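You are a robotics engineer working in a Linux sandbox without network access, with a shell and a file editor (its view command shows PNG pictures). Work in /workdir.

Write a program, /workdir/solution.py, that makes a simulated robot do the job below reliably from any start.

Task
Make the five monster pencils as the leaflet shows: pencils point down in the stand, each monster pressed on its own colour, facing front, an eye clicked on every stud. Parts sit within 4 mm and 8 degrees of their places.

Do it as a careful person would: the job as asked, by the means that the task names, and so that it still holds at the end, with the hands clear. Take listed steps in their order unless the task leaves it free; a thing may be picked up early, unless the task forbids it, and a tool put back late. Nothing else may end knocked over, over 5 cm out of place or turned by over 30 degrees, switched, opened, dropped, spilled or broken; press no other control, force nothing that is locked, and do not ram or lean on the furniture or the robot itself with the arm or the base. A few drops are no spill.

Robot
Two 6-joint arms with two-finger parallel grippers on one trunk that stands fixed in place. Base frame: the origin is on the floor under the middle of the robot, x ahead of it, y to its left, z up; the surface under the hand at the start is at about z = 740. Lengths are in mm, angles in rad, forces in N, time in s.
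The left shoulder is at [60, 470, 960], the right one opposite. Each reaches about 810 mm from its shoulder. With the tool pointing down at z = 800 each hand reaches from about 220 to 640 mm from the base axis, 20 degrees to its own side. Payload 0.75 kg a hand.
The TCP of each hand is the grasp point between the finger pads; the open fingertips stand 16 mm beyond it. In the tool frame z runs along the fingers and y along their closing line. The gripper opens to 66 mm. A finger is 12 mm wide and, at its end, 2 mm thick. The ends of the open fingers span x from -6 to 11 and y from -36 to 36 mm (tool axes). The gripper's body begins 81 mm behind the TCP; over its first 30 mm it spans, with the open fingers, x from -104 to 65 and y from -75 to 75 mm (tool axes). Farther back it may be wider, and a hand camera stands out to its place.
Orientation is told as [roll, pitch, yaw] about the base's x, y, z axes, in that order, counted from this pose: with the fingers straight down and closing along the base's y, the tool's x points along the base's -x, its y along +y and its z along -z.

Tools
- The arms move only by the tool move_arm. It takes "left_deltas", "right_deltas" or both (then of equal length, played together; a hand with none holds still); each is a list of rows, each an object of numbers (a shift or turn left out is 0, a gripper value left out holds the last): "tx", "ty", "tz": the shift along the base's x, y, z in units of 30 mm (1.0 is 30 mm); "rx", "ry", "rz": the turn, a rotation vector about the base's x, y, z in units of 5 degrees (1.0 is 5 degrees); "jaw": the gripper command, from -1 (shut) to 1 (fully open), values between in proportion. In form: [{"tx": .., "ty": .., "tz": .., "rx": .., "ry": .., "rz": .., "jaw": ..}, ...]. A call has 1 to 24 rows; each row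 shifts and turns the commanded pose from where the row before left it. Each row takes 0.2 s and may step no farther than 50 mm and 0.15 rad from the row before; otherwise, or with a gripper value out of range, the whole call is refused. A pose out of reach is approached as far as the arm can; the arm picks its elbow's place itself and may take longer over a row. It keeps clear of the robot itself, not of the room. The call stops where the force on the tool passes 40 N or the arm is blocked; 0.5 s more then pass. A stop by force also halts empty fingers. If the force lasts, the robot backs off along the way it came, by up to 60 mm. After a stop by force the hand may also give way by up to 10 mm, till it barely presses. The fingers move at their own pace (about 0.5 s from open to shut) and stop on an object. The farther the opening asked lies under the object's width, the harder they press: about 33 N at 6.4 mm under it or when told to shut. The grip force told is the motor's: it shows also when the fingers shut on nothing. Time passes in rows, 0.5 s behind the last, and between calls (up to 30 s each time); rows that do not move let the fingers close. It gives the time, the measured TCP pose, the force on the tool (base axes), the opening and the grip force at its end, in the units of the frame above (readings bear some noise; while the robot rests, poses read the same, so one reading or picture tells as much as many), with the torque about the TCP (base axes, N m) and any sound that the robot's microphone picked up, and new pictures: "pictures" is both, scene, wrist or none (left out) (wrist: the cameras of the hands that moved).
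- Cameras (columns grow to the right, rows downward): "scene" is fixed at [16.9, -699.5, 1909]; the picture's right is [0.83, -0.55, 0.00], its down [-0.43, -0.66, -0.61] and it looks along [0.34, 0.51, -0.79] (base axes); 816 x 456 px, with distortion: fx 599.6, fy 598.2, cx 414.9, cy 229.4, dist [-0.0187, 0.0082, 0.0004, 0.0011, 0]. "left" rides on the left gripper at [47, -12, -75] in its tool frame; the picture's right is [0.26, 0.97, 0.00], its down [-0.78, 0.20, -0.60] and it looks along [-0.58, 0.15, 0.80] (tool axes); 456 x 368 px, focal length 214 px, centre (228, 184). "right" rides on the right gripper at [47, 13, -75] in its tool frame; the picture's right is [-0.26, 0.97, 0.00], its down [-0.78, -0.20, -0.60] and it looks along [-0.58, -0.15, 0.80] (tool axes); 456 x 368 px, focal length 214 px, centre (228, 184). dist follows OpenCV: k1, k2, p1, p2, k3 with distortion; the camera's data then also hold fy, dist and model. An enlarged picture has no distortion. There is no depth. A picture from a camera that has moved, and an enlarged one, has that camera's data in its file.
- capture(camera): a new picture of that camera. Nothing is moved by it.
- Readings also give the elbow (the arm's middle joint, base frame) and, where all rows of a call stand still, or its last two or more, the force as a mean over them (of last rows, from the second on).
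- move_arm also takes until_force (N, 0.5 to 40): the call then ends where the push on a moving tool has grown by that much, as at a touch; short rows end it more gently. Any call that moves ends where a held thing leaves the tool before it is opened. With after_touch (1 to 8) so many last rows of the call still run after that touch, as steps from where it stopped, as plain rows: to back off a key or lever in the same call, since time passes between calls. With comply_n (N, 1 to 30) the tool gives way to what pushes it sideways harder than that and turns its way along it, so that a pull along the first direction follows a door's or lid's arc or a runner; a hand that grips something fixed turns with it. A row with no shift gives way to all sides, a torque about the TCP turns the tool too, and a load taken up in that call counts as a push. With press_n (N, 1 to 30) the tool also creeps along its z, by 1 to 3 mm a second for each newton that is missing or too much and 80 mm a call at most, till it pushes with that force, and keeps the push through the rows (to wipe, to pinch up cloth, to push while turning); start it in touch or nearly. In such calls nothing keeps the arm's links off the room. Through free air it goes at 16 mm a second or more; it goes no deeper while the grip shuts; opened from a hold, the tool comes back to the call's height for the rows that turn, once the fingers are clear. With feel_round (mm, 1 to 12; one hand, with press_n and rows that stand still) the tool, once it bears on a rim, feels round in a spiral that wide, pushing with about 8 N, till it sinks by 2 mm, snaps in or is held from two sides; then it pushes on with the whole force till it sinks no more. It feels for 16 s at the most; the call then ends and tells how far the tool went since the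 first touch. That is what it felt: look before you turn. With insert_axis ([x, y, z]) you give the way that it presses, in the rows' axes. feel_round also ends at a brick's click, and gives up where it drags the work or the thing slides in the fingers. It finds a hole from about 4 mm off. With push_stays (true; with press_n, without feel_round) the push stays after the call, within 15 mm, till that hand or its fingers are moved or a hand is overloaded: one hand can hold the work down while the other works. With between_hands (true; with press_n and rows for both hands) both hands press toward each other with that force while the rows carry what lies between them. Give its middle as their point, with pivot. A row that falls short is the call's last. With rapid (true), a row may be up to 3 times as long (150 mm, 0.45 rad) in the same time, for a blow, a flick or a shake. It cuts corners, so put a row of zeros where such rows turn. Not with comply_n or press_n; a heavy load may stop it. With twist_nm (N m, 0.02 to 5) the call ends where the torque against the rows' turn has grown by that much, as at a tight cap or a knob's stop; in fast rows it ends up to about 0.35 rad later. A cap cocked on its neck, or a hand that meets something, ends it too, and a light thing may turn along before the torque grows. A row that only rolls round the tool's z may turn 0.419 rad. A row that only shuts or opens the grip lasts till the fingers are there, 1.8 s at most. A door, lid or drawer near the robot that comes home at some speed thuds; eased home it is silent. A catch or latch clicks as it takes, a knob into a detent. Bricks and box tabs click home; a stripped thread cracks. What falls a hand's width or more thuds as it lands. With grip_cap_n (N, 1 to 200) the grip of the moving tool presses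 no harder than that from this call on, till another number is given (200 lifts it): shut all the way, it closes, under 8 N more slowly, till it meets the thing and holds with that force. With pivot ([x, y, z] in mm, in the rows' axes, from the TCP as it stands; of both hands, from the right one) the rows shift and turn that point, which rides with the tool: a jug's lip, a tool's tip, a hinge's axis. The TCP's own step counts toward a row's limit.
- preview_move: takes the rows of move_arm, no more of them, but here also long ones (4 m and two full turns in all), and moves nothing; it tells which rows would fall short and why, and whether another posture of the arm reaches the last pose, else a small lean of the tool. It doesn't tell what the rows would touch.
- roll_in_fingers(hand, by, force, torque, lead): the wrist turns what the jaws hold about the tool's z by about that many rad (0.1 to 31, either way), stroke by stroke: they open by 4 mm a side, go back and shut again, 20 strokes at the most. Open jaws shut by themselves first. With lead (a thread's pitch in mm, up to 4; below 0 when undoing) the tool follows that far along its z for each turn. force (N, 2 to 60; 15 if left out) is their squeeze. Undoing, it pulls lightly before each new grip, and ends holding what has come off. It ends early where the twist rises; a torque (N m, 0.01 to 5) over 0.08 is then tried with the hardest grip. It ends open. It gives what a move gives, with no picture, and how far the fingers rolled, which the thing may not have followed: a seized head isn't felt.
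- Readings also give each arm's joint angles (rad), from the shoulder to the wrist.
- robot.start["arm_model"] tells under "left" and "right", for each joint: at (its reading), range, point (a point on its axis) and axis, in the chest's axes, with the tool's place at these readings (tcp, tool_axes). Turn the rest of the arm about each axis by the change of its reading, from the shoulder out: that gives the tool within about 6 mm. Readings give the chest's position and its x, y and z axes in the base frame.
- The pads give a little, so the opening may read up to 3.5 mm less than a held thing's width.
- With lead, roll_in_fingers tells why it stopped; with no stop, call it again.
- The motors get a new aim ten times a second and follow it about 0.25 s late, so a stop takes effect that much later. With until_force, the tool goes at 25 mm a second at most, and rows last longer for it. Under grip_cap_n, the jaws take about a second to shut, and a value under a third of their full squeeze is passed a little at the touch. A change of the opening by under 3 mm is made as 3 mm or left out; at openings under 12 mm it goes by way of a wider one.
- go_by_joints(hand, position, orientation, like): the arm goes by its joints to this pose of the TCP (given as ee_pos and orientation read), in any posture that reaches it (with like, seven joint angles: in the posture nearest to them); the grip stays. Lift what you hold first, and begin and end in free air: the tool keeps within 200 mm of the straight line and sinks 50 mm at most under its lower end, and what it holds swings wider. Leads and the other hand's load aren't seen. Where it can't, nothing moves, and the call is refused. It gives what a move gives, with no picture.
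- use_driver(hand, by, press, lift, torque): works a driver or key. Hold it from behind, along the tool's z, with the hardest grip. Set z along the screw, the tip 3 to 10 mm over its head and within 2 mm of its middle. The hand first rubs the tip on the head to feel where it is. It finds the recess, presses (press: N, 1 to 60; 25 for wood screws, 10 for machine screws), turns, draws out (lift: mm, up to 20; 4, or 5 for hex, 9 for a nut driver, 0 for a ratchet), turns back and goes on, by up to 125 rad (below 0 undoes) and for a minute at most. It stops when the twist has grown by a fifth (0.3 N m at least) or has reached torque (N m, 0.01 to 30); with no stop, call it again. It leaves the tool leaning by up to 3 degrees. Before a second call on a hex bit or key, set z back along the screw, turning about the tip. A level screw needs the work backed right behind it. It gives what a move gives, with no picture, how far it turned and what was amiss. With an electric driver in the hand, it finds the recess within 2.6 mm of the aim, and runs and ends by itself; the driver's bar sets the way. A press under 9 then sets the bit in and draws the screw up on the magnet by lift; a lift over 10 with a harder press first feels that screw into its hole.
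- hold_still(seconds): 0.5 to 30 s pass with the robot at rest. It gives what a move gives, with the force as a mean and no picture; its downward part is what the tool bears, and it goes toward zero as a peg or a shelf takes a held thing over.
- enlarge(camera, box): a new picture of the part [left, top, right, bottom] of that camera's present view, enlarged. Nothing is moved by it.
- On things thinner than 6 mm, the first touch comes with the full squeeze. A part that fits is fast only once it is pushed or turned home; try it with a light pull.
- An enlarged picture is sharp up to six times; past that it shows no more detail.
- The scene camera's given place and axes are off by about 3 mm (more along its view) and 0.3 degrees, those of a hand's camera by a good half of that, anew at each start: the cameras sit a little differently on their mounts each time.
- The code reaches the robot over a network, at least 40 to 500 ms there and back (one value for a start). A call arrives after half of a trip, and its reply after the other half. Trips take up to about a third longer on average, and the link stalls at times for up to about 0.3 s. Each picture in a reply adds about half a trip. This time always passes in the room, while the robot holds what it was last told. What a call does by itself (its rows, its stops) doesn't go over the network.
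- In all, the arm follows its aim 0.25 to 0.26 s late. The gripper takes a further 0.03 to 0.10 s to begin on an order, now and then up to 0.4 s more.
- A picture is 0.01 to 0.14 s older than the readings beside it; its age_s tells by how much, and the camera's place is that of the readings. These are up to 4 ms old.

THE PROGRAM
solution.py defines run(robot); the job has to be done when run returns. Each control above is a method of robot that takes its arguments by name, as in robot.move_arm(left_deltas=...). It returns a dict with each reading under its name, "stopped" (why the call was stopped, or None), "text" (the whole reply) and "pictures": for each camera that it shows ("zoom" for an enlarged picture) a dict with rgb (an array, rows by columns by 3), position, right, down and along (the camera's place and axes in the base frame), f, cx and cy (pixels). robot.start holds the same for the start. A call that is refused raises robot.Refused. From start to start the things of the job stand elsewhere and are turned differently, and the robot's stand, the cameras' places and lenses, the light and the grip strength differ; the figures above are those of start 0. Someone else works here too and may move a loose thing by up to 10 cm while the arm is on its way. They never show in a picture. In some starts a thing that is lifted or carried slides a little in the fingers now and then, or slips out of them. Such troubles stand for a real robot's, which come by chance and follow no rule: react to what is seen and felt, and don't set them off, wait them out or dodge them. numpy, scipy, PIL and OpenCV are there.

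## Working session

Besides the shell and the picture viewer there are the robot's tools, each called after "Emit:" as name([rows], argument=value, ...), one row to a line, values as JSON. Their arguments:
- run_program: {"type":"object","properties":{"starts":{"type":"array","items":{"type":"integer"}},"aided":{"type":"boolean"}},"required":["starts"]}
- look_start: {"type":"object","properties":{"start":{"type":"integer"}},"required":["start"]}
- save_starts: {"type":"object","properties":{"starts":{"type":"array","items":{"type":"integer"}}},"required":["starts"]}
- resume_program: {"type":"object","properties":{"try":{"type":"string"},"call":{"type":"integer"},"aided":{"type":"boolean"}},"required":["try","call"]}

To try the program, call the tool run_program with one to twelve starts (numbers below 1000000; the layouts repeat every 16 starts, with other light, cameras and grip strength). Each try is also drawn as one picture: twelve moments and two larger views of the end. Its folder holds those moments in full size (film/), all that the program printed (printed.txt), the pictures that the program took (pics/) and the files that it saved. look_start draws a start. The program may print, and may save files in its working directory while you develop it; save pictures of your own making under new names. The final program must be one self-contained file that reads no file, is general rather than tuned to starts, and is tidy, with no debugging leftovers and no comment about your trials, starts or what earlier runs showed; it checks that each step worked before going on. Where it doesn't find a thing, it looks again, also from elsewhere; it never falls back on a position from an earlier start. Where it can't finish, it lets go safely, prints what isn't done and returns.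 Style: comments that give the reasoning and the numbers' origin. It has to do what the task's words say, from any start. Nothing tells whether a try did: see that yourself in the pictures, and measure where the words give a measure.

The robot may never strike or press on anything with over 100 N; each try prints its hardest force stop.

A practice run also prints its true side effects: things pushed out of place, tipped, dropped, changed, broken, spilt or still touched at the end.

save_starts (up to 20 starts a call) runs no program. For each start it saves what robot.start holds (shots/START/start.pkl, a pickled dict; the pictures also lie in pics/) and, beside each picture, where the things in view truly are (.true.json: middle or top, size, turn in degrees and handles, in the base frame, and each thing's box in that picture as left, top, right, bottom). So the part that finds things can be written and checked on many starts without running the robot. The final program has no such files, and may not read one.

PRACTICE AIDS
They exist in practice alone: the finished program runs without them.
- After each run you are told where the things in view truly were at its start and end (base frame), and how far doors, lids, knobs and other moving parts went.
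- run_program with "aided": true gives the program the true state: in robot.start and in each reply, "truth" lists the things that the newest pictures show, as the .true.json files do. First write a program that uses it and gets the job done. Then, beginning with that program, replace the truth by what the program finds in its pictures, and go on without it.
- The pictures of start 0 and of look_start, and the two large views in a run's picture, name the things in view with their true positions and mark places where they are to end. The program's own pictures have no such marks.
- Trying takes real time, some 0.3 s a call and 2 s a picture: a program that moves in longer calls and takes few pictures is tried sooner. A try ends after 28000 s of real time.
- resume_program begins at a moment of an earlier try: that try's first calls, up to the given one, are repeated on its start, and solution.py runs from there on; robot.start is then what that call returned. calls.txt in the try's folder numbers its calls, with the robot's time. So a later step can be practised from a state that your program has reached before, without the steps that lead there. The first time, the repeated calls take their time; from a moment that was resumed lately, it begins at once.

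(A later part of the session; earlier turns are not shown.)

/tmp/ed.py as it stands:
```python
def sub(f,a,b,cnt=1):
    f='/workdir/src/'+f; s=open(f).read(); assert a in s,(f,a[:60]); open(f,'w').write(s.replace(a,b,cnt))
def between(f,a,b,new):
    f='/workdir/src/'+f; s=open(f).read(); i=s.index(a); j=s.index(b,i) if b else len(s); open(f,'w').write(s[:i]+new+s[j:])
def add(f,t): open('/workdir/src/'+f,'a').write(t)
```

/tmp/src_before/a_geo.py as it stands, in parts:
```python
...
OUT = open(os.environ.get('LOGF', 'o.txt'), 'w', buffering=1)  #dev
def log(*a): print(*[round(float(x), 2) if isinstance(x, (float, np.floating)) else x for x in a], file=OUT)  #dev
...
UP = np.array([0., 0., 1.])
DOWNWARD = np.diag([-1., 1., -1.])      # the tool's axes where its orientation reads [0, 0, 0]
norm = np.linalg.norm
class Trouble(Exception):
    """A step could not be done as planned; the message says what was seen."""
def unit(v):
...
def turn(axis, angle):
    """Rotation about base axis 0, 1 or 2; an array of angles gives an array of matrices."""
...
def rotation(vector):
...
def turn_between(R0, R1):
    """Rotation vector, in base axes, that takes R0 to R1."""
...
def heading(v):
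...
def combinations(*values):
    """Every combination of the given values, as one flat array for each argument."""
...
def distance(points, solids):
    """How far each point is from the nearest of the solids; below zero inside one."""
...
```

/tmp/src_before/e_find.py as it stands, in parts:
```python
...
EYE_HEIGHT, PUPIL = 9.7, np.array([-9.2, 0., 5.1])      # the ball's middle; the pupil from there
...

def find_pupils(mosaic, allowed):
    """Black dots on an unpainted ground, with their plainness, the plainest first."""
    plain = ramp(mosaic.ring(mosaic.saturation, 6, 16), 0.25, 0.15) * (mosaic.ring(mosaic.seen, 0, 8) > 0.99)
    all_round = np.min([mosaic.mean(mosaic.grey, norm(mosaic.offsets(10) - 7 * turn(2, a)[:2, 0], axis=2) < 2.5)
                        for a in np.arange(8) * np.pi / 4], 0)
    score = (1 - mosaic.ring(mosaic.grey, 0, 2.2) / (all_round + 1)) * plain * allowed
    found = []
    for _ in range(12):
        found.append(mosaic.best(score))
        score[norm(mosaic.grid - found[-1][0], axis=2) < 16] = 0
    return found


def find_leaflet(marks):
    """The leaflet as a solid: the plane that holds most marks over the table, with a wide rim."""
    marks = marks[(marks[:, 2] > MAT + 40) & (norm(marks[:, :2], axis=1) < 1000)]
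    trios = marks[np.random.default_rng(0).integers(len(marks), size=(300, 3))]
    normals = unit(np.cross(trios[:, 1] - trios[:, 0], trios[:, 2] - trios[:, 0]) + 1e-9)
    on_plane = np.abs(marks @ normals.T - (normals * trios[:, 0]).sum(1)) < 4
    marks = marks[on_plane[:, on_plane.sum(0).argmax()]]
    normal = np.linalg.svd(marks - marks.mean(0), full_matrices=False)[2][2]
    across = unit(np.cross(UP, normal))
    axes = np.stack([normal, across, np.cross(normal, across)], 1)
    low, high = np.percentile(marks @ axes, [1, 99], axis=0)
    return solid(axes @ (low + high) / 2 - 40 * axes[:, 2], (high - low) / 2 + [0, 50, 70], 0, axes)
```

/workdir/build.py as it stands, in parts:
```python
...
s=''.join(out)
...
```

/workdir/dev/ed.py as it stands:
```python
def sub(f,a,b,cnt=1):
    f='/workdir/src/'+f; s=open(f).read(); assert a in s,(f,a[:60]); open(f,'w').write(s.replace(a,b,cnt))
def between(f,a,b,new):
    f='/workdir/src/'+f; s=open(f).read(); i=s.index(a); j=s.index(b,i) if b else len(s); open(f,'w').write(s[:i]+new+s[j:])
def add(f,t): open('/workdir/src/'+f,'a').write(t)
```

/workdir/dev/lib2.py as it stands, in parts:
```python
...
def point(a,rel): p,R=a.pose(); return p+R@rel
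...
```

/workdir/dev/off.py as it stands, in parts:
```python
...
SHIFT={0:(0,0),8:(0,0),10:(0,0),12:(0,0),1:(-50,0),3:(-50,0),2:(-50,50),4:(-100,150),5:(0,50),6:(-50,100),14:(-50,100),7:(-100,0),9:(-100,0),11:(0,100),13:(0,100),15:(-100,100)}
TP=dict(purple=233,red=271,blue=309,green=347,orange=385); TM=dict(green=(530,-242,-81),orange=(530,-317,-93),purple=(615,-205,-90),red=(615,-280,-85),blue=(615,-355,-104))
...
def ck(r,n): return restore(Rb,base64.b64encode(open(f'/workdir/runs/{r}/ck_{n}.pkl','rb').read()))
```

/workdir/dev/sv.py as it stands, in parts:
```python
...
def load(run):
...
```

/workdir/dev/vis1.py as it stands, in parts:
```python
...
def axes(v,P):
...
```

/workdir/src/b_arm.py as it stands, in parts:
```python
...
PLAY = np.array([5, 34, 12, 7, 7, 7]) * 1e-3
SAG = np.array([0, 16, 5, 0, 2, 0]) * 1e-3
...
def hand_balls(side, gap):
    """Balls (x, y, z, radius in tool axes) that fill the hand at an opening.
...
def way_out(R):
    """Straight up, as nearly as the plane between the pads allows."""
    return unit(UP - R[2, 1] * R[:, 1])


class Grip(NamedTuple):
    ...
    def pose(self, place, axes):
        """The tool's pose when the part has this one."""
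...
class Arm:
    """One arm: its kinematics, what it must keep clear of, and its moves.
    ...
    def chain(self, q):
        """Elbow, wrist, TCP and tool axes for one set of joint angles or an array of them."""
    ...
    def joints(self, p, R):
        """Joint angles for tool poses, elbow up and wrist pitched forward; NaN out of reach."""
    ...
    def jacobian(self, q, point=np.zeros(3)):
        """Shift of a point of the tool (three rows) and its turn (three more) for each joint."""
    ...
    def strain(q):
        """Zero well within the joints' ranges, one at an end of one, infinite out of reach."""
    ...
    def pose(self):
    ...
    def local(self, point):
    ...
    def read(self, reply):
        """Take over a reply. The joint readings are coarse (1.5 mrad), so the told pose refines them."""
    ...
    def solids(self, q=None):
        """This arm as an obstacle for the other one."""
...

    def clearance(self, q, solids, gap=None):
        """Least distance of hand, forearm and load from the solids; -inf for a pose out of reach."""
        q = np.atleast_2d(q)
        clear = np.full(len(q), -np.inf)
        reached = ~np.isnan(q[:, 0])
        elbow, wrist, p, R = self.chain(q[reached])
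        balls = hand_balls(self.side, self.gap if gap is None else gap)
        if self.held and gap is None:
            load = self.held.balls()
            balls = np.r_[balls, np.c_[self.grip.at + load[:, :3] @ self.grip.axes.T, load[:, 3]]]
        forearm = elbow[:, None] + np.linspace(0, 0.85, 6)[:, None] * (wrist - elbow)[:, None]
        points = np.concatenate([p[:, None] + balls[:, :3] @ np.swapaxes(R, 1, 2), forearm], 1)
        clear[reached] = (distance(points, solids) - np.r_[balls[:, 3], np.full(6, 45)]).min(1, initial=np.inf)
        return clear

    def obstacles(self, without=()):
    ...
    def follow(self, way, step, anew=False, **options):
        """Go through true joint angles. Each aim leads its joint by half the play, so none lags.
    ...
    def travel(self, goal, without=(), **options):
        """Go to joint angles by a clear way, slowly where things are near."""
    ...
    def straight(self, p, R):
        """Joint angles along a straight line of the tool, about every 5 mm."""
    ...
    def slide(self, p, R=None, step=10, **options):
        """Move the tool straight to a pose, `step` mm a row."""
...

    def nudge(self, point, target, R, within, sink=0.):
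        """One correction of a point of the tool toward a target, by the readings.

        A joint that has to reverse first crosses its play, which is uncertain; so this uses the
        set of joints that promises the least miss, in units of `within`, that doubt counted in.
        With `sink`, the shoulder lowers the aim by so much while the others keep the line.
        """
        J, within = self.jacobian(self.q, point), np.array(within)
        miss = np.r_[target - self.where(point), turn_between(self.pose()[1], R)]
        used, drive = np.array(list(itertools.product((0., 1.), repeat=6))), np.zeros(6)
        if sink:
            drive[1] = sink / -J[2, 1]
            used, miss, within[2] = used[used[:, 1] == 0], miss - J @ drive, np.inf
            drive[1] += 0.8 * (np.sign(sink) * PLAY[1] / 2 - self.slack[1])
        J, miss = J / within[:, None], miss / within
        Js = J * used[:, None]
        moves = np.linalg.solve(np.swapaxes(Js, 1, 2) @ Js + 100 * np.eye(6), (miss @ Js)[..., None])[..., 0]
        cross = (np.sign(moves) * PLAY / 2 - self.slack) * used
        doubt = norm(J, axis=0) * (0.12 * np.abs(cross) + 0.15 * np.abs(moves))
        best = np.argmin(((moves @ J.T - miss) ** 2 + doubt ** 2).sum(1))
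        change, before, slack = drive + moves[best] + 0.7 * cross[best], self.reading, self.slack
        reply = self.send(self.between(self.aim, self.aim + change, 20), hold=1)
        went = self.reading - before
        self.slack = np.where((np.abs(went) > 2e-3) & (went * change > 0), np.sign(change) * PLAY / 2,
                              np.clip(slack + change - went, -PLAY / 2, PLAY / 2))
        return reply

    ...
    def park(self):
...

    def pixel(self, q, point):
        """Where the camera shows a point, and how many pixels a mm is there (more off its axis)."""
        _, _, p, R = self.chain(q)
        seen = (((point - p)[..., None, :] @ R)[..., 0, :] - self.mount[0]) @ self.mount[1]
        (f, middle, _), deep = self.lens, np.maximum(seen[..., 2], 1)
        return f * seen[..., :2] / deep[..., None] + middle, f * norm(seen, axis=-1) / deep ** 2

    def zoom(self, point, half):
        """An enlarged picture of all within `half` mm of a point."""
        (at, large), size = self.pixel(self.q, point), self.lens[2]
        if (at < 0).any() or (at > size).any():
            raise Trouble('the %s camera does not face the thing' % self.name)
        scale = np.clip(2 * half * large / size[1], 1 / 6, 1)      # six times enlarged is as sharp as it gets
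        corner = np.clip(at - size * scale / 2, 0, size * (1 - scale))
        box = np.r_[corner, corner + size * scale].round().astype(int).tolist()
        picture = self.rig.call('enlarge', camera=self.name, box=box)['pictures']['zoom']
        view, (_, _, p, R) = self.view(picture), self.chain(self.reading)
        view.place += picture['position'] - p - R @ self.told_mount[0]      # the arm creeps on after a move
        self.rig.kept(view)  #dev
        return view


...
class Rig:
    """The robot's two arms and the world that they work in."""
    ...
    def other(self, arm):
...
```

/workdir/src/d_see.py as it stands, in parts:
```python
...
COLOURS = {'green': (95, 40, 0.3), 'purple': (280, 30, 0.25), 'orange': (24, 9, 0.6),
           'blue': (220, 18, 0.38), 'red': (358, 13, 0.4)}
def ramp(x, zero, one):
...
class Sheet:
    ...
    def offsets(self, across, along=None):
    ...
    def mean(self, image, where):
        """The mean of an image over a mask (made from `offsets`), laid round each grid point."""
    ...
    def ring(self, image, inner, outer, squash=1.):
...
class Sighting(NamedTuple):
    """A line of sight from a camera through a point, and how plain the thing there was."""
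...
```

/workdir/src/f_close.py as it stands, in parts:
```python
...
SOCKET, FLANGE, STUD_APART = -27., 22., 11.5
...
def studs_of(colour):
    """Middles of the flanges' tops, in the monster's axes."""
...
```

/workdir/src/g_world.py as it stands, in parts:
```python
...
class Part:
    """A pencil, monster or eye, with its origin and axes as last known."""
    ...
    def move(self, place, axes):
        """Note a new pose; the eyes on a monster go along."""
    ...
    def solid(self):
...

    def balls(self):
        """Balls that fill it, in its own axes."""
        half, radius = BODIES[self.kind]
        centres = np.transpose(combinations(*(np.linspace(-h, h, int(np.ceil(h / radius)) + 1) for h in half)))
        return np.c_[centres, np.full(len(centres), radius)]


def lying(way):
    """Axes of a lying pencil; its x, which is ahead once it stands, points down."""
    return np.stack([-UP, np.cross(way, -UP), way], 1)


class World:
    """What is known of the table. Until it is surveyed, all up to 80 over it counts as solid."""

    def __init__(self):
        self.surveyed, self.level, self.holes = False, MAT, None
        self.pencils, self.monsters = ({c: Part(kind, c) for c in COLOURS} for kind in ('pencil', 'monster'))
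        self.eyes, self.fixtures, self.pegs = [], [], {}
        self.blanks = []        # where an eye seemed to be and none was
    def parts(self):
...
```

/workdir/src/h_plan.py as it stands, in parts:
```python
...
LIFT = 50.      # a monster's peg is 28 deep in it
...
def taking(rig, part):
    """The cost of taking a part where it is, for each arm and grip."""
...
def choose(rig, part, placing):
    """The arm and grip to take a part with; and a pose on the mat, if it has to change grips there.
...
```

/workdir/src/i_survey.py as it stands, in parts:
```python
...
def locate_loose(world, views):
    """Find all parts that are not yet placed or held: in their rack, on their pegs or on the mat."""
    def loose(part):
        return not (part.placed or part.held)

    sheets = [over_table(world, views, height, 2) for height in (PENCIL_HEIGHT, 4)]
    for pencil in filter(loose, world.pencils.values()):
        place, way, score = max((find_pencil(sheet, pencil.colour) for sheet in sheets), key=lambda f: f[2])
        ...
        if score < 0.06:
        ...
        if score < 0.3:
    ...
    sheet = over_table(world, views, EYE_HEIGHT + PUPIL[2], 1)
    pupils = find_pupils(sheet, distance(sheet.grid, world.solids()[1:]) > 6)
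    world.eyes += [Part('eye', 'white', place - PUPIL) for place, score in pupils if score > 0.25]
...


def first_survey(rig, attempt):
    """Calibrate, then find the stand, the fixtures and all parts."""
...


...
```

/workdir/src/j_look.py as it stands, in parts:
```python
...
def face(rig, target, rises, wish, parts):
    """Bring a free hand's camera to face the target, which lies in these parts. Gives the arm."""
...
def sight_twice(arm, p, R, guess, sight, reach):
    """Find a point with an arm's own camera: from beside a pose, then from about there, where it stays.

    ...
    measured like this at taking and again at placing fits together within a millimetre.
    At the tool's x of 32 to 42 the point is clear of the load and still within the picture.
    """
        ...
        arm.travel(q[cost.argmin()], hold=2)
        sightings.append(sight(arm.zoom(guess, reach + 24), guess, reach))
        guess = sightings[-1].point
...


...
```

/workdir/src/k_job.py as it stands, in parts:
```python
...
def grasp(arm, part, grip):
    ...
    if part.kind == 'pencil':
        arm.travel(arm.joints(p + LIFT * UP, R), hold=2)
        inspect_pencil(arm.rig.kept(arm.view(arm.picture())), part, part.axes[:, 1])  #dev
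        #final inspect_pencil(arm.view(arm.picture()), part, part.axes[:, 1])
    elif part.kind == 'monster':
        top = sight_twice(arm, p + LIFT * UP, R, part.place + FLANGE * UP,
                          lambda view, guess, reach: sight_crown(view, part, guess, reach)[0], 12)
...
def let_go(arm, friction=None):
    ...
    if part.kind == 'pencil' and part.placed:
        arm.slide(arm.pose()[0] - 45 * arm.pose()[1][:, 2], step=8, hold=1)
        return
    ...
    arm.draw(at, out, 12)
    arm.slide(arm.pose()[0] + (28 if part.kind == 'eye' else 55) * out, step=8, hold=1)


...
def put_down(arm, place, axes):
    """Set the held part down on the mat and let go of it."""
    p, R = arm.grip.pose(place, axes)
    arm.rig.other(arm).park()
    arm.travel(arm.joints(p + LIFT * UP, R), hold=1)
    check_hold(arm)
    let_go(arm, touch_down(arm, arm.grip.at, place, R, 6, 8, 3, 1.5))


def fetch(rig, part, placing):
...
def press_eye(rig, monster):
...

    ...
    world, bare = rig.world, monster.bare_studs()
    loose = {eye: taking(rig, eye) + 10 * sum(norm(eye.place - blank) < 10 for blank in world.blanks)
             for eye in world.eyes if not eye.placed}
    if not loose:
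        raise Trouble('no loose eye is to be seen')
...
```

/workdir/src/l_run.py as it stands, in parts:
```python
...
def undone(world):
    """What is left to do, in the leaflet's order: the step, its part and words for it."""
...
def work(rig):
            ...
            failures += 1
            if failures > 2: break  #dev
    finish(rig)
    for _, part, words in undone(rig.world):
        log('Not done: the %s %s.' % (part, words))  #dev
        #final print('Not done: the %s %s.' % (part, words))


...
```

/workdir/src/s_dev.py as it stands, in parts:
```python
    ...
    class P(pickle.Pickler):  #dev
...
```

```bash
    work(restore(robot, BLOB) if 'BLOB' in globals() else Rig(robot, World()))  #dev
    #final work(Rig(robot, World()))


E
cat > /tmp/e.py <<'E'
exec(open('/workdir/dev/ed.py').read())
sub('k_job.py',"""    arm.relax(at, friction)
    log('   relaxed'""","""    if friction is not None:
        arm.relax(at, friction)
    log('   relaxed'""")
sub('k_job.py','def let_go(arm, friction):','def let_go(arm, friction=None):')
sub('k_job.py','let_go(arm, None)','let_go(arm)'); sub('l_run.py','let_go(arm, None)','let_go(arm)')
sub('b_arm.py',"def relax(self, point=np.zeros(3), friction=0.):","def relax(self, point, friction):")
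sub('s_dev.py',"    rig.arms = tuple(","    rig.time = 0  #dev\n    rig.arms = tuple(")
E
python3 /tmp/e.py; python3 build.py; python3 -m pyflakes solution.py 2>&1 | head; cat > /tmp/t.py <<'E'
exec(open('/workdir/dev/off.py').read())
import glob,time
for r in ['023_start0','026_start14','026_start5','026_start2']:
    V=[mk(d) for d in pickle.load(open(f'/workdir/runs/{r}/over.pkl','rb'))]
    for VV in V,V[:14]:
        w=World(); t=time.time(); locate_stand(w,VV); locate_loose(w,VV); print(r,time.time()-t)
E
python3 /tmp/t.py 2>&1 | grep -v "^   pencil" | cut -c1-220 | awk '/found/{printf "%s ", $NF; if($3=="pencil") printf "(z%s) ", $6; next} {print}'
```

```text
python3.13: No module named pyflakes
  stand [518.  23. 805.] 0.6
0.24 (z767.) 0.26 (z767.) 0.3 (z767.) 0.31 (z767.) 0.41 (z767.) 1.0 0.98 0.91 0.97 0.98   eyes [([429.0, -98.0], 0.36), ([365.0, -300.0], 0.36), ([420.0, -168.0], 0.33), ([422.0, -217.0], 0.32), ([366.0, -139.0], 0.32), ([366.0, -245.0], 0.32), ([420.0, -273.0], 0.31), ([367.0, -203.0], 0.27), ([383.0, -258
023_start0 17.816598415374756
  stand [518.  23. 805.] 0.6
0.23 (z767.) 0.24 (z767.) 0.28 (z767.) 0.29 (z767.) 0.39 (z767.) 1.0 0.97 0.84 0.98 1.0   eyes [([365.0, -300.0], 0.35), ([429.0, -98.0], 0.35), ([366.0, -245.0], 0.33), ([420.0, -168.0], 0.32), ([422.0, -217.0], 0.32), ([420.0, -273.0], 0.32), ([366.0, -139.0], 0.31), ([367.0, -203.0], 0.28), ([382.0, -155
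023_start0 14.931370973587036
  stand [474. 115. 805.] 0.64
0.31 (z767.) 0.3 (z767.) 0.41 (z767.) 0.37 (z767.) 0.48 (z767.) 0.99 0.99 0.63 1.0 0.98   eyes [([319.0, -44.0], 0.52), ([372.0, -74.0], 0.51), ([315.0, -205.0], 0.5), ([371.0, -180.0], 0.5), ([373.0, -123.0], 0.49), ([374.0, -7.0], 0.46), ([319.0, -108.0], 0.45), ([336.0, -174.0], 0.44), ([381.0, -195.0], 
026_start14 16.635380268096924
  stand [474. 115. 805.] 0.64
0.3 (z767.) 0.29 (z767.) 0.4 (z767.) 0.35 (z767.) 0.47 (z767.) 0.97 0.98 0.58 0.98 0.96   eyes [([319.0, -44.0], 0.5), ([374.0, -7.0], 0.49), ([315.0, -205.0], 0.49), ([373.0, -124.0], 0.49), ([371.0, -180.0], 0.48), ([372.0, -74.0], 0.48), ([319.0, -108.0], 0.45), ([336.0, -174.0], 0.42), ([711.0, 223.0], 
026_start14 15.083546876907349
  stand [516.  71. 805.] 0.56
0.23 (z767.]) 0.27 (z767.) 0.29 (z767.) 0.32 (z767.) 0.43 (z767.) 0.96 1.0 0.75 0.94 0.98   eyes [([418.0, -122.0], 0.55), ([364.0, -198.0], 0.52), ([364.0, -253.0], 0.49), ([418.0, -226.0], 0.46), ([420.0, -170.0], 0.43), ([365.0, -93.0], 0.39), ([239.0, 3.0], 0.38), ([421.0, -54.0], 0.37), ([366.0, -156.0],
026_start5 18.6262264251709
  stand [514.  71. 805.] 0.58
0.24 (z767.]) 0.27 (z767.) 0.33 (z767.) 0.3 (z767.) 0.4 (z767.) 0.93 0.99 0.78 0.95 0.97   eyes [([418.0, -121.0], 0.54), ([419.0, -226.0], 0.5), ([420.0, -170.0], 0.49), ([364.0, -198.0], 0.49), ([364.0, -92.0], 0.47), ([364.0, -253.0], 0.46), ([420.0, -54.0], 0.4), ([239.0, 3.0], 0.38), ([366.0, -156.0], 0
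026_start5 15.513450384140015
  stand [476.  65. 805.] 0.67
0.27 (z767.) 0.26 (z767.) 0.32 (z767.) 0.34 (z767.) 0.42 (z767.) 0.98 0.97 0.84 0.96 0.98   eyes [([321.0, -201.0], 0.46), ([377.0, -79.0], 0.45), ([321.0, -255.0], 0.42), ([323.0, -158.0], 0.4), ([310.0, -92.0], 0.4), ([376.0, -124.0], 0.39), ([375.0, -229.0], 0.38), ([377.0, -173.0], 0.36), ([238.0, 102.0],
026_start2 17.426536083221436
  stand [476.  67. 805.] 0.68
0.26 (z767.) 0.26 (z767.) 0.31 (z767.]) 0.32 (z767.) 0.42 (z767.) 0.96 0.98 0.74 0.95 0.94   eyes [([377.0, -78.0], 0.45), ([321.0, -201.0], 0.45), ([323.0, -158.0], 0.42), ([321.0, -255.0], 0.42), ([310.0, -92.0], 0.39), ([375.0, -229.0], 0.37), ([376.0, -123.0], 0.37), ([377.0, -173.0], 0.36), ([238.0, 102.0
026_start2 17.08795738220215
```

```bash
cd /workdir; cat > /tmp/e.py <<'E'
exec(open('/workdir/dev/ed.py').read())
between('e_find.py',"def find_pupils","def find_leaflet",'''def find_pupils(mosaic, allowed, count):
    """So many black dots on a light, unpainted ground, with their plainness, the plainest first."""
    all_round = np.min([mosaic.mean(mosaic.grey, norm(mosaic.offsets(10) - 7 * turn(2, a)[:2, 0], axis=2) < 2.5)
                        for a in np.arange(8) * np.pi / 4], 0)
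    ground = (ramp(mosaic.ring(mosaic.saturation, 6, 16), 0.25, 0.15) * (mosaic.ring(mosaic.seen, 0, 8) > 0.99)
              * ramp(all_round / np.median(mosaic.grey), 0.5, 0.7))
    score = (1 - mosaic.ring(mosaic.grey, 0, 2.2) / (all_round + 1)) * ground * allowed
    found = []
    for _ in range(count):
        found.append(mosaic.best(score))
        score[norm(mosaic.grid - found[-1][0], axis=2) < 16] = 0
    return found


''')
between('i_survey.py',"    pupils = find_pupils","def first_survey",'''    allowed = 1. * (distance(sheet.grid, world.solids()[1:]) > 6)
    for blank in world.blanks:
        allowed[norm(sheet.grid - blank, axis=2) < 20] *= 0.6
    pupils = find_pupils(sheet, allowed, sum(len(studs_of(colour)) for colour in COLOURS) - len(world.eyes))
    world.eyes += [Part('eye', 'white', place - PUPIL) for place, score in pupils if score > 0.12]
    log('  eyes', [(p[:2].round().tolist(), round(float(s), 2)) for p, s in pupils], find_pupils(sheet, allowed, len(pupils) + 1)[-1])  #dev


''')
sub('k_job.py',"""    loose = {eye: taking(rig, eye) + 10 * sum(norm(eye.place - blank) < 10 for blank in world.blanks)
             for eye in world.eyes if not eye.placed}
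""","""    loose = {eye: taking(rig, eye) for eye in world.eyes if not eye.placed}
""")
sub('l_run.py',"""            if failures > 2: break  #dev
""","""            if failures > 2: break  #dev
        except Exception:  #dev
            import traceback; log(traceback.format_exc()); print('CRASH'); return  #dev
""")
E
python3 /tmp/e.py; python3 build.py
cat > dev/fake.py <<'E'
"""kinematic smoke test without vision: python3 dev/fake.py layout"""
import sys,os
exec(open('/workdir/dev/off.py').read()); os.chdir('/tmp'); OUT=open('/tmp/fake%s.txt'%sys.argv[1],'w',buffering=1)
n=int(sys.argv[1]); d=np.r_[SHIFT[n%16],0]
class Fake:
    class Refused(Exception): pass
    def __init__(s):
        s.start=pickle.load(open(f'/workdir/shots/{n%16}/start.pkl','rb')); s.t=0; s.pics=0; s.gap={'left':66,'right':66}; s.q={}
    def move_arm(s,**k):
        r={'stopped':None,'text':''}
        for a in rig.arms:
            q=s.q.setdefault(a.name,a.reading.copy()); rows=k.get(a.name+'_deltas',[]); assert len(rows)<=24
            p,R=a.chain(q)[2:]
            for row in rows:
                t=30*np.array([row.get(x,0) for x in('tx','ty','tz')]); w=np.radians(5)*np.array([row.get(x,0) for x in('rx','ry','rz')]); assert norm(t)<50 and norm(w)<0.15,(t,w)
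                p=p+t; R=rotation(w)@R; s.t+=.2
                for _ in range(3):
                    _,_,p0,R0=a.chain(q); q=q+np.linalg.solve(a.jacobian(q),np.r_[p-p0,turn_between(R0,R)])
                if 'jaw' in row:
                    g=(row['jaw']+1)*33
                    if g<1:
                        part=min(rig.world.parts(),key=lambda P:norm(P.place-p)); g={'pencil':6,'monster':38,'eye':17.3}[part.kind]
                    s.gap[a.name]=g
            s.q[a.name]=q; x=s.__dict__.setdefault('x'+a.name,q+SAG); x=np.clip(x,q+SAG-PLAY/2,q+SAG+PLAY/2); s.__dict__['x'+a.name]=x
            _,_,p,R=a.chain(x)
            r.update({a.name+'_joint angles':np.insert(x,2,0),a.name+'_ee_pos':p,a.name+'_orientation':Rotation.from_matrix(R@DOWNWARD).as_euler('xyz'),a.name+'_finger_gap':s.gap[a.name],a.name+'_force':[0,0,0]})
            if a.held and rows and a.held.place[2]>900:
                z=(p+R@a.grip.at)[2]
                if z<{'monster':931,'eye':963,'pencil':0}[a.held.kind] and norm((p[:2]-rig.world.holes[:,:2]),axis=1).min()<30: r['text']='heard: snap'
        s.t+=.7; r['time']=s.t; return r
robot=Fake(); rig=Rig(robot,World())
class DV:
    def __init__(s,a): p,R=a.pose(); s.place=p+R@a.mount[0]; robot.pics+=1
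def zoom(a,point,half):
    at,l=a.pixel(a.q,point)
    if (at<0).any() or (at>a.lens[2]).any(): raise Trouble('camera does not face')
    m=np.minimum(at,a.lens[2]-at).min()/l
    if m<14: log('MARGIN',m)
    return DV(a)
Arm.zoom=zoom; Arm.picture=lambda a:None; Arm.view=lambda a,p:DV(a); Rig.kept=lambda s,v:v
S=lambda v,g:Sighting(v.place,g,1.)
sight_ball=sight_pupil=lambda v,g,r:S(v,g); sight_stud=sight_top=sight_shaft=lambda v,c,g,r:S(v,g); sight_crown=lambda v,m,g,r,t=0:(S(v,g),0.)
face_turn=lambda v,c,p,a,t:(heading(rig.world.monsters[c].axes[:,0]),1.); inspect_pencil=lambda *a:None; checkpoint=lambda *a:None
def inspect_eye(rig,e): face(rig,e.place,(-75,-67,-59),from_above,[e]).zoom(e.place,36); e.known=True; e.move(e.place,turn(2,heading(e.axes[:,0])))
class Mosaic:
    def __init__(s,v,c,*a): s.c=c; s.at=np.zeros((1,1,2))
    dark_spot=blur=lambda *a:1
    def best(s,x): return s.c,1
def survey_again(*a): pass
w=rig.world; w.surveyed=True; w.holes=np.array([[525,20+66*k,805.] for k in (2,1,0,-1,-2)])+d
old=ck('023_start7','pencils').world; w.fixtures=[f+np.r_[d-[-100,0,0],np.zeros(13)] for f in old.fixtures[:1]]
for c in COLOURS:
    w.pencils[c].move(np.array([507.,TP[c],767])+d,lying(old.pencils[c].axes[:,2] if 0 else np.array([1.,0,0]))); w.monsters[c].move(np.array([*TM[c][:2],792.])+d,turn(2,np.radians(TM[c][2]+90))); w.pegs[c]=w.monsters[c].place
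    p=w.pencils[c]; w.fixtures+=[solid(p.place+p.axes@[11,0,al],(8,22,7),0,p.axes) for al in(-42,48)]+[solid(w.pegs[c]-20*UP,(0,0,20),4)]
rng=np.random.default_rng(n)
for i,xy in enumerate([(432,-120),(432,-172),(432,-223),(432,-276),(377,-145),(377,-199),(377,-250),(377,-302)]): w.eyes.append(Part('eye','white',np.r_[xy,758.7]+d,turn(2,rng.uniform(-3,3) if i==n%8 else 0.)))
rig.time=0
for a in rig.arms: a.aim=a.reading-SAG; robot.q[a.name]=a.aim.copy()
t=time.time(); work(rig); print(n,'calls',rig.calls,'sim',round(robot.t),'pics',robot.pics,'cpu',round(time.time()-t),'undone',len(undone(w)))
E
(python3 dev/fake.py 0 & python3 dev/fake.py 4; wait); for n in 0 4; do grep -E "TROUBLE|Error|line |MARGIN|OVERLAP|BLOCKED|NO CLICK" /tmp/fake$n.txt | head -12; done
```

```text
Trouble: no hand can bring the white eye to its place
Trouble: no hand can bring the white eye to its place
Trouble: no hand can bring the white eye to its place
0 calls 748 sim 1822 pics 124 cpu 57 undone 11
Trouble: no hand can bring the white eye to its place
Trouble: no hand can bring the white eye to its place
Trouble: no hand can bring the white eye to its place
4 calls 757 sim 1920 pics 133 cpu 70 undone 9
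TROUBLE no hand can bring the white eye to its place 676
TROUBLE no hand can bring the white eye to its place 712
TROUBLE no hand can bring the white eye to its place 745
TROUBLE no hand can bring the white eye to its place 685
TROUBLE no hand can bring the white eye to its place 718
TROUBLE no hand can bring the white eye to its place 753
```

```bash
cd /workdir; for n in 0 4; do grep -E "^==|grip |choose|yaw|TROUBLE" /tmp/fake$n.txt | cut -c1-130; done
```

```text
== stand_pencil green pencil time 0
  choose 1.01 1.01 None
  grip green pencil left az 0.0 tilt 70.0 slant 0.0 xz -0.94 cost 1.01
   pencil in grip [11.9  0.  11.4] -0.0 [0. 0. 0.]
== stand_pencil purple pencil time 118.0
  choose 2.61 2.61 None
  grip purple pencil left az 0.0 tilt 80.0 slant 0.0 xz -0.98 cost 2.61
   pencil in grip [12.3 -0.   9.7] 0.0 [0. 0. 0.]
== stand_pencil orange pencil time 245.3
  choose 0.86 0.86 None
  grip orange pencil left az 0.0 tilt 70.0 slant 0.0 xz -0.94 cost 0.86
   pencil in grip [11.9 -0.  11.4] -0.0 [0. 0. 0.]
== stand_pencil blue pencil time 356.3
  choose 1.61 1.61 None
  grip blue pencil left az 0.0 tilt 70.0 slant 0.0 xz -0.94 cost 1.61
   pencil in grip [11.9 -0.  11.4] -0.0 [0. 0. 0.]
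== stand_pencil red pencil time 475.8
  choose 2.92 2.92 None
  grip red pencil left az 0.0 tilt 80.0 slant 0.0 xz -0.98 cost 2.92
   pencil in grip [12.3 -0.   9.7] -0.02 [0. 0. 0.]
== press_monster green monster time 611.8
  choose 2.59 inf (array([430., -20., 776.]), np.float64(-60.0))
  grip green monster right az 90.0 tilt 28.0 slant 0.0 xz -0.47 cost 0.95
  choose 0.67 0.67 None
  grip green monster left az 0.0 tilt 28.0 slant 0.0 xz -0.47 cost 0.67
   yaw 0.0
== turn_front green monster time 800.1
== press_monster purple monster time 814.0
  choose 3.23 3.23 None
  grip purple monster right az 72.0 tilt 52.0 slant 0.0 xz -0.79 cost 3.23
   yaw -20.0
== turn_front purple monster time 938.0
  grip purple monster left az -78.0 tilt 40.0 slant 0.0 xz -0.64 cost 2.13
== press_monster orange monster time 1037.6
  choose 1.58 1.58 None
  grip orange monster right az 78.0 tilt 46.0 slant 0.0 xz -0.72 cost 1.58
   yaw 0.0
== turn_front orange monster time 1140.7
== press_monster blue monster time 1162.0
  choose 1.09 1.09 None
  grip blue monster right az 84.0 tilt 40.0 slant 0.0 xz -0.64 cost 1.09
   yaw 0.0
== turn_front blue monster time 1263.2
== press_monster red monster time 1288.9
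  choose 0.9 0.9 None
  grip red monster right az 6.0 tilt 28.0 slant 0.0 xz -0.47 cost 0.9
   yaw 0.0
== turn_front red monster time 1377.5
== press_eye green monster time 1389.4
  choose 2.17 2.17 None
  grip white eye left az -40.0 tilt 44.0 slant 0.0 xz -0.69 cost 2.17
== press_eye purple monster time 1471.3
  choose 1.96 1.96 None
  grip white eye right az 30.0 tilt 52.0 slant 0.0 xz -0.79 cost 1.96
== press_eye purple monster time 1575.6
  choose 2.83 inf (array([380. , -20. , 758.7]), np.float64(-30.0))
  grip white eye right az 40.0 tilt 12.0 slant 3.08 xz -0.2 cost 0.22
  choose inf inf None
TROUBLE no hand can bring the white eye to its place 676
== press_eye purple monster time 1649.4
  choose 3.1 inf (array([380. ,  60. , 758.7]), np.float64(-90.0))
  grip white eye right az 150.0 tilt 28.0 slant 0.0 xz -0.47 cost 0.36
  choose inf inf None
TROUBLE no hand can bring the white eye to its place 712
== press_eye purple monster time 1729.8
  choose 3.31 inf (array([430. ,  20. , 758.7]), np.float64(-60.0))
  grip white eye right az 150.0 tilt 28.0 slant 0.0 xz -0.47 cost 0.62
  choose inf inf None
TROUBLE no hand can bring the white eye to its place 745
== stand_pencil green pencil time 0
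  choose 1.25 1.25 None
  grip green pencil left az 0.0 tilt 70.0 slant 0.0 xz -0.94 cost 1.25
   pencil in grip [11.9  0.  11.4] -0.0 [0. 0. 0.]
== stand_pencil purple pencil time 121.5
  choose 1.64 1.64 None
  grip purple pencil left az 0.0 tilt 60.0 slant 0.0 xz -0.87 cost 1.64
   pencil in grip [11.1 -0.  13. ] -0.05 [0. 0. 0.]
== stand_pencil orange pencil time 252.7
  choose 0.86 0.86 None
  grip orange pencil left az 0.0 tilt 70.0 slant 0.0 xz -0.94 cost 0.86
   pencil in grip [11.9  0.  11.4] -0.08 [0. 0. 0.]
== stand_pencil blue pencil time 373.0
  choose 0.76 0.76 None
  grip blue pencil left az 0.0 tilt 70.0 slant 0.0 xz -0.94 cost 0.76
   pencil in grip [11.9  0.  11.4] -0.0 [0. 0. 0.]
== stand_pencil red pencil time 491.2
  choose 0.7 0.7 None
  grip red pencil left az 0.0 tilt 70.0 slant 0.0 xz -0.94 cost 0.7
   pencil in grip [11.9 -0.  11.4] 0.09 [0. 0. 0.]
== press_monster green monster time 620.0
  choose 1.57 1.57 None
  grip green monster left az -78.0 tilt 34.0 slant 0.0 xz -0.56 cost 1.57
   yaw 0.0
== turn_front green monster time 707.1
== press_monster purple monster time 723.7
  choose 3.62 3.62 None
  grip purple monster left az -66.0 tilt 34.0 slant 0.0 xz -0.56 cost 3.62
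   yaw 0.0
== turn_front purple monster time 852.4
== press_monster orange monster time 868.0
  choose 2.85 2.85 None
  grip orange monster right az 78.0 tilt 60.0 slant 0.0 xz -0.87 cost 2.85
   yaw 0.0
== turn_front orange monster time 987.0
== press_monster blue monster time 1019.5
  choose 1.44 1.44 None
  grip blue monster right az 84.0 tilt 46.0 slant 0.0 xz -0.72 cost 1.44
   yaw 0.0
== turn_front blue monster time 1132.7
== press_monster red monster time 1163.0
  choose 0.95 0.95 None
  grip red monster right az 90.0 tilt 40.0 slant 0.0 xz -0.64 cost 0.95
   yaw 0.0
== turn_front red monster time 1261.9
== press_eye green monster time 1280.5
  choose 0.2 0.2 None
  grip white eye left az -30.0 tilt 12.0 slant 0.0 xz -0.21 cost 0.2
== press_eye purple monster time 1372.3
  choose 0.19 0.19 None
  grip white eye left az -40.0 tilt 12.0 slant -3.08 xz -0.2 cost 0.19
== press_eye purple monster time 1471.3
  choose 1.75 1.75 None
  grip white eye left az -30.0 tilt 20.0 slant 18.93 xz -0.09 cost 1.75
== press_eye orange monster time 1582.4
  choose 0.28 0.28 None
  grip white eye left az 40.0 tilt 12.0 slant 3.08 xz -0.2 cost 0.28
== press_eye orange monster time 1659.9
  choose 2.71 inf (array([330. ,  10. , 758.7]), np.float64(-90.0))
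  grip white eye right az 150.0 tilt 12.0 slant 0.0 xz -0.21 cost 0.23
  choose inf inf None
TROUBLE no hand can bring the white eye to its place 685
== press_eye orange monster time 1755.7
  choose 2.79 inf (array([280. ,  50. , 758.7]), np.float64(-150.0))
  grip white eye right az -120.0 tilt 12.0 slant 5.96 xz -0.18 cost 0.23
  choose inf inf None
TROUBLE no hand can bring the white eye to its place 718
== press_eye orange monster time 1828.2
  choose 2.96 4.12 (array([330. ,  90. , 758.7]), np.float64(90.0))
  grip white eye right az -30.0 tilt 28.0 slant 0.0 xz -0.47 cost 0.48
  choose inf inf None
TROUBLE no hand can bring the white eye to its place 753
```

```bash
cd /workdir; cat > /tmp/e.py <<'E'
exec(open('/workdir/dev/ed.py').read())
sub('k_job.py',"""    p, R = arm.grip.pose(place, axes)
    arm.rig.other(arm).park()""","""    part, (p, R) = arm.held, arm.grip.pose(place, axes)
    arm.rig.other(arm).park()""")
sub('k_job.py',"""6, 8, 3, 1.5))
""","""6, 8, 3, 1.5))
    part.move(place, axes)
""")
E
python3 /tmp/e.py; python3 build.py; for p in "0 4" "1 2" "5 6" "7 11" "15 13"; do for n in $p; do python3 dev/fake.py $n & done; wait; done; for n in 0 4 1 2 5 6 7 11 15 13; do echo $n staged $(grep -c "choose.*array" /tmp/fake$n.txt) $(grep "yaw" /tmp/fake$n.txt | awk '{print $2}') maxcost $(grep "grip .*cost" /tmp/fake$n.txt | awk '{print $NF}' | sort -n | tail -3); grep -E "TROUBLE|Error|line |MARGIN|OVERLAP|BLOCKED|NO CLICK" /tmp/fake$n.txt | head -12; done
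```

```text
Trouble: the right arm cannot reach its goal
0 calls 958 sim 2388 pics 192 cpu 68 undone 0
4 calls 879 sim 2305 pics 175 cpu 75 undone 0
Trouble: the right arm cannot reach its goal
1 calls 914 sim 2317 pics 187 cpu 74 undone 0
Trouble: the right arm cannot go straight there
2 calls 907 sim 2254 pics 186 cpu 75 undone 0
Trouble: the left arm cannot reach its goal
Trouble: the left arm cannot reach its goal
Trouble: the left arm cannot reach its goal
5 calls 892 sim 2121 pics 155 cpu 65 undone 9
6 calls 911 sim 2337 pics 182 cpu 73 undone 0
11 calls 977 sim 2450 pics 192 cpu 78 undone 0
Trouble: the right arm cannot reach its goal
7 calls 859 sim 2216 pics 181 cpu 87 undone 0
Trouble: the right arm cannot go straight there
15 calls 826 sim 2138 pics 171 cpu 70 undone 0
13 calls 977 sim 2441 pics 192 cpu 79 undone 0
0 staged 3 0.0 -20.0 0.0 0.0 0.0 maxcost 2.76 2.92 3.23
TROUBLE the right arm cannot reach its goal 877
4 staged 2 0.0 0.0 0.0 0.0 0.0 maxcost 1.99 2.85 3.62
1 staged 3 0.0 0.0 0.0 0.0 0.0 maxcost 1.81 1.9 2.88
TROUBLE the right arm cannot reach its goal 834
2 staged 3 0.0 -20.0 0.0 0.0 0.0 maxcost 1.73 3.25 3.61
TROUBLE the right arm cannot go straight there 381
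5 staged 4 0.0 0.0 0.0 0.0 0.0 maxcost 2.38 2.38 2.38
TROUBLE the left arm cannot reach its goal 802
TROUBLE the left arm cannot reach its goal 835
TROUBLE the left arm cannot reach its goal 868
6 staged 3 0.0 0.0 0.0 0.0 0.0 maxcost 2.5 3.01 3.15
7 staged 2 0.0 0.0 0.0 0.0 0.0 maxcost 2.31 2.67 3.38
MARGIN 13.17
TROUBLE the right arm cannot reach its goal 633
11 staged 4 0.0 0.0 -30.0 0.0 0.0 maxcost 3.03 3.08 3.79
MARGIN 12.37
MARGIN 12.68
15 staged 1 0.0 0.0 0.0 0.0 0.0 maxcost 3.03 3.35 3.97
TROUBLE the right arm cannot go straight there 425
13 staged 4 0.0 0.0 -30.0 0.0 0.0 maxcost 3.03 3.33 3.79
MARGIN 12.79
MARGIN 13.17
```

```bash
cd /workdir; for n in 0 1 2 5 7 15; do echo "--- $n"; grep -v -E "down|draw" /tmp/fake$n.txt | grep -m1 -B9 TROUBLE | cut -c1-130; done
```

```text
--- 0
   settle right 1 [0. 0. 0.] [-0.  -0.2 -0. ]
    >> 873 
   gripped white eye 17.3 [-0. -0.  0.] [-0. -0.  0.] None
    >> 874 
   lifted [ 0. -0. 50.] None
  travel right [473.4 -78.9 985.7] 1 room 23.35
    >> 875 
    >> 876 
    >> 877 
TROUBLE the right arm cannot reach its goal 877
--- 1
   settle right 1 [0. 0. 0.] [ 0.  -0.1  0. ]
    >> 830 
   gripped white eye 17.3 [-0. -0.  0.] [-0. -0.  0.] None
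    >> 831 
   lifted [ 0.  0. 50.] None
  travel right [428.6 -49.9 977.6] 1 room 23.65
    >> 832 
    >> 833 
    >> 834 
TROUBLE the right arm cannot reach its goal 834
--- 2
    press [  1.2   1.8 -26.9] [-2.6  1.8  0.1] lag 0.27 [0 0 0]
   CLICK [  1.2   1.8 -26.9]
    >> 377 heard: snap
   relaxed [477.1 139.  930. ] -19.88 [0 0 0] 38 None
    >> 378 
   opened [0. 0. 0.] 56.0 None
    >> 379 
    >> 380 
    >> 381 
TROUBLE the right arm cannot go straight there 381
--- 5
    >> 798 
    >> 799 
   settle left 1 [ 0. -0. -0.] [ 0.3  0.2 -0. ]
    >> 800 
   gripped white eye 17.3 [-0.  0.  0.] [-0.  0.  0.] None
    >> 801 
   lifted [ 0. -0. 50.] None
  travel left [461.3  49.6 988. ] 0 room 43.47
    >> 802 
TROUBLE the left arm cannot reach its goal 802
--- 7
   settle right 1 [ 0.  0. -0.] [ 0.2 -0.1 -0. ]
    >> 629 
   gripped white eye 17.3 [-0. -0.  0.] [-0. -0.  0.] None
    >> 630 
   lifted [-0.  0. 50.] None
  travel right [ 461.8    5.2 1002.2] 1 room 38.84
    >> 631 
    >> 632 
    >> 633 
TROUBLE the right arm cannot reach its goal 633
--- 15
    press [  0.8   1.6 -26.6] [-2.5  1.4  0.9] lag 0.29 [0 0 0]
   CLICK [  0.8   1.6 -26.6]
    >> 421 heard: snap
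   relaxed [426.5 122.8 930.4] 0.89 [0 0 0] 38 None
    >> 422 
   opened [0. 0. 0.] 56.0 None
    >> 423 
    >> 424 
    >> 425 
TROUBLE the right arm cannot go straight there 425
```

```bash
cd /workdir; cat > /tmp/e.py <<'E'
exec(open('/workdir/dev/ed.py').read())
sub('b_arm.py','''    """Straight up, as nearly as the plane between the pads allows."""
    return unit(UP - R[2, 1] * R[:, 1])''','''    """The way off a part: in the plane between the pads, half way between upward and backward."""
    return unit(UP - R[2, 1] * R[:, 1] - R[:, 2])''')
between('b_arm.py',"    def clearance(","        forearm = elbow",'''    def balls(self):
        """Balls that fill the hand as it now is, and then its load."""
        balls = hand_balls(self.side, self.gap)
        if self.held:
            load = self.held.balls()
            balls = np.r_[balls, np.c_[self.grip.at + load[:, :3] @ self.grip.axes.T, load[:, 3]]]
        return balls

    def clearance(self, q, solids, gap=None):
        """Least distance of hand, forearm and load from the solids; -inf for a pose out of reach.

        With a gap, it is that of the hand alone at this opening.
        """
        q = np.atleast_2d(q)
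        clear = np.full(len(q), -np.inf)
        reached = ~np.isnan(q[:, 0])
        elbow, wrist, p, R = self.chain(q[reached])
        balls = self.balls() if gap is None else hand_balls(self.side, gap)
''')
sub('b_arm.py',"    def nudge(self",'''    def retreat(self, shift):
        """Move the tool straight by so much, or as far as it reaches."""
        p, R = self.pose()
        way = self.straight(p + shift, R)
        way = way[np.logical_and.accumulate(np.abs(np.diff(np.r_[[self.q], way], axis=0)).max(1) < 0.2)]
        self.follow(way, 13, hold=1)

    def nudge(self''')
between('b_arm.py',"    def pixel(self","        if (at < 0)",'''    def pixel(self, point):
        """Where the camera shows a point of the tool, and how many pixels a mm is there (more off its axis)."""
        seen = (point - self.mount[0]) @ self.mount[1]
        (f, middle, _), deep = self.lens, np.maximum(seen[..., 2], 1)
        return f * seen[..., :2] / deep[..., None] + middle, f * norm(seen, axis=-1) / deep ** 2

    def outlook(self, points):
        """How many mm round points of the tool the camera shows, past the fingers and the load."""
        (at, large), balls = self.pixel(points), self.balls()
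        balls = balls[balls[:, 2] > -60]
        sight, to_ball = points - self.mount[0], balls[:, :3] - self.mount[0]
        apart = np.arccos(unit(sight) @ unit(to_ball).T) - balls[:, 3] / norm(to_ball, axis=1)
        return np.minimum(np.minimum(at, self.lens[2] - at).min(1) / large, apart.min(1) * norm(sight, axis=1))

    def zoom(self, point, half):
        """An enlarged picture of all within `half` mm of a point."""
        (at, large), size = self.pixel(self.local(point)), self.lens[2]
''')
between('j_look.py',"    At the tool's x of 32","        sightings.append",'''    """
    height, sightings = guess[2], []
    for sideways in (60, -60, 50, -50, 40, -40), (0,):
        shifts = np.transpose(combinations(np.arange(-36, 37, 6), sideways, (0, -8, -16, -28)))
        q = arm.joints(p + shifts @ R.T, R)
        cost = (arm.strain(q) + np.abs(shifts) @ [1 / 40, -1 / 30, 1 / 25]
                + 6 * ramp(arm.outlook((guess - p) @ R - shifts), 24, 4) ** 2
                + 9 * ramp(arm.clearance(q, arm.obstacles()), 14, 2) ** 2)
        log('   look', shifts[cost.argmin()], arm.outlook((guess - p) @ R - shifts)[cost.argmin()], arm.clearance(q[cost.argmin()], arm.obstacles()), cost.min())  #dev
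        arm.travel(q[cost.argmin()], hold=2)
''')
sub('k_job.py',"arm.slide(arm.pose()[0] - 45 * arm.pose()[1][:, 2], step=8, hold=1)","arm.retreat(-45 * arm.pose()[1][:, 2])")
sub('k_job.py',"arm.slide(arm.pose()[0] + (28 if part.kind == 'eye' else 55) * out, step=8, hold=1)","arm.retreat((28 if part.kind == 'eye' else 55) * out)")
sub('k_job.py',"sight_twice(arm, p + LIFT * UP, R, part.place + FLANGE","sight_twice(arm, p + LIFT * out, R, part.place + FLANGE")
sub('k_job.py',"arm.travel(arm.joints(p + LIFT * UP, R), hold=2)\n        inspect_pencil","arm.travel(arm.joints(p + LIFT * UP, R), hold=2)\n        inspect_pencil")
E
python3 /tmp/e.py; python3 build.py; sed -i 's/at,l=a.pixel(a.q,point)/at,l=a.pixel(a.local(point))/; s/^robot=Fake(); rig=Rig(robot,World())/robot=Fake(); rig=Rig(robot,World()); _log=log; log=lambda *a: None if a[0]=="    >>" else _log(*a)/' dev/fake.py; cat > dev/fakeall.sh <<'E'
cd /workdir; for p in "0 4" "1 2" "5 6" "7 11" "15 13"; do for n in $p; do python3 dev/fake.py $n & done; wait; done; for n in 0 4 1 2 5 6 7 11 15 13; do echo $n staged $(grep -c "choose.*array" /tmp/fake$n.txt) $(grep "yaw" /tmp/fake$n.txt | awk '{print $2}') maxcost $(grep "grip .*cost" /tmp/fake$n.txt | awk '{print $NF}' | sort -n | tail -3) look $(grep "look " /tmp/fake$n.txt | awk '{print $NF}' | sort -n | tail -3); grep -E "TROUBLE|Error|line |MARGIN|OVERLAP|BLOCKED|NO CLICK" /tmp/fake$n.txt | head -12; done
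E
sh dev/fakeall.sh
```

```text
0 calls 939 sim 2336 pics 186 cpu 75 undone 0
4 calls 876 sim 2276 pics 175 cpu 84 undone 0
1 calls 883 sim 2238 pics 181 cpu 71 undone 0
2 calls 927 sim 2321 pics 186 cpu 71 undone 0
5 calls 951 sim 2338 pics 187 cpu 80 undone 0
6 calls 922 sim 2349 pics 182 cpu 81 undone 0
11 calls 984 sim 2400 pics 192 cpu 84 undone 0
7 calls 840 sim 2163 pics 175 cpu 88 undone 0
15 calls 826 sim 2140 pics 171 cpu 73 undone 0
13 calls 985 sim 2403 pics 192 cpu 81 undone 0
0 staged 3 0.0 -20.0 0.0 0.0 0.0 maxcost 2.75 2.92 3.23 look 0.52 0.73 0.79
4 staged 2 0.0 0.0 0.0 0.0 0.0 maxcost 1.91 2.85 3.62 look 0.75 1.19 1.3
1 staged 3 0.0 0.0 0.0 0.0 0.0 maxcost 1.81 1.9 2.88 look 0.6 0.65 1.39
2 staged 3 0.0 -20.0 0.0 0.0 0.0 maxcost 1.73 3.25 3.61 look 0.53 0.55 0.82
5 staged 4 0.0 0.0 0.0 0.0 0.0 maxcost 2.37 2.38 3.74 look 0.67 0.88 1.18
6 staged 3 0.0 0.0 0.0 0.0 0.0 maxcost 2.5 3.01 3.15 look 0.52 0.59 0.88
7 staged 2 0.0 0.0 0.0 0.0 0.0 maxcost 2.31 2.67 3.38 look 0.64 0.82 0.96
11 staged 4 0.0 0.0 -30.0 0.0 0.0 maxcost 3.03 3.08 3.79 look 0.51 0.84 1.42
15 staged 1 0.0 0.0 0.0 0.0 0.0 maxcost 3.03 3.38 3.97 look 0.6 0.63 0.74
13 staged 4 0.0 0.0 -30.0 0.0 0.0 maxcost 3.03 3.33 3.79 look 0.56 0.84 1.3
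```

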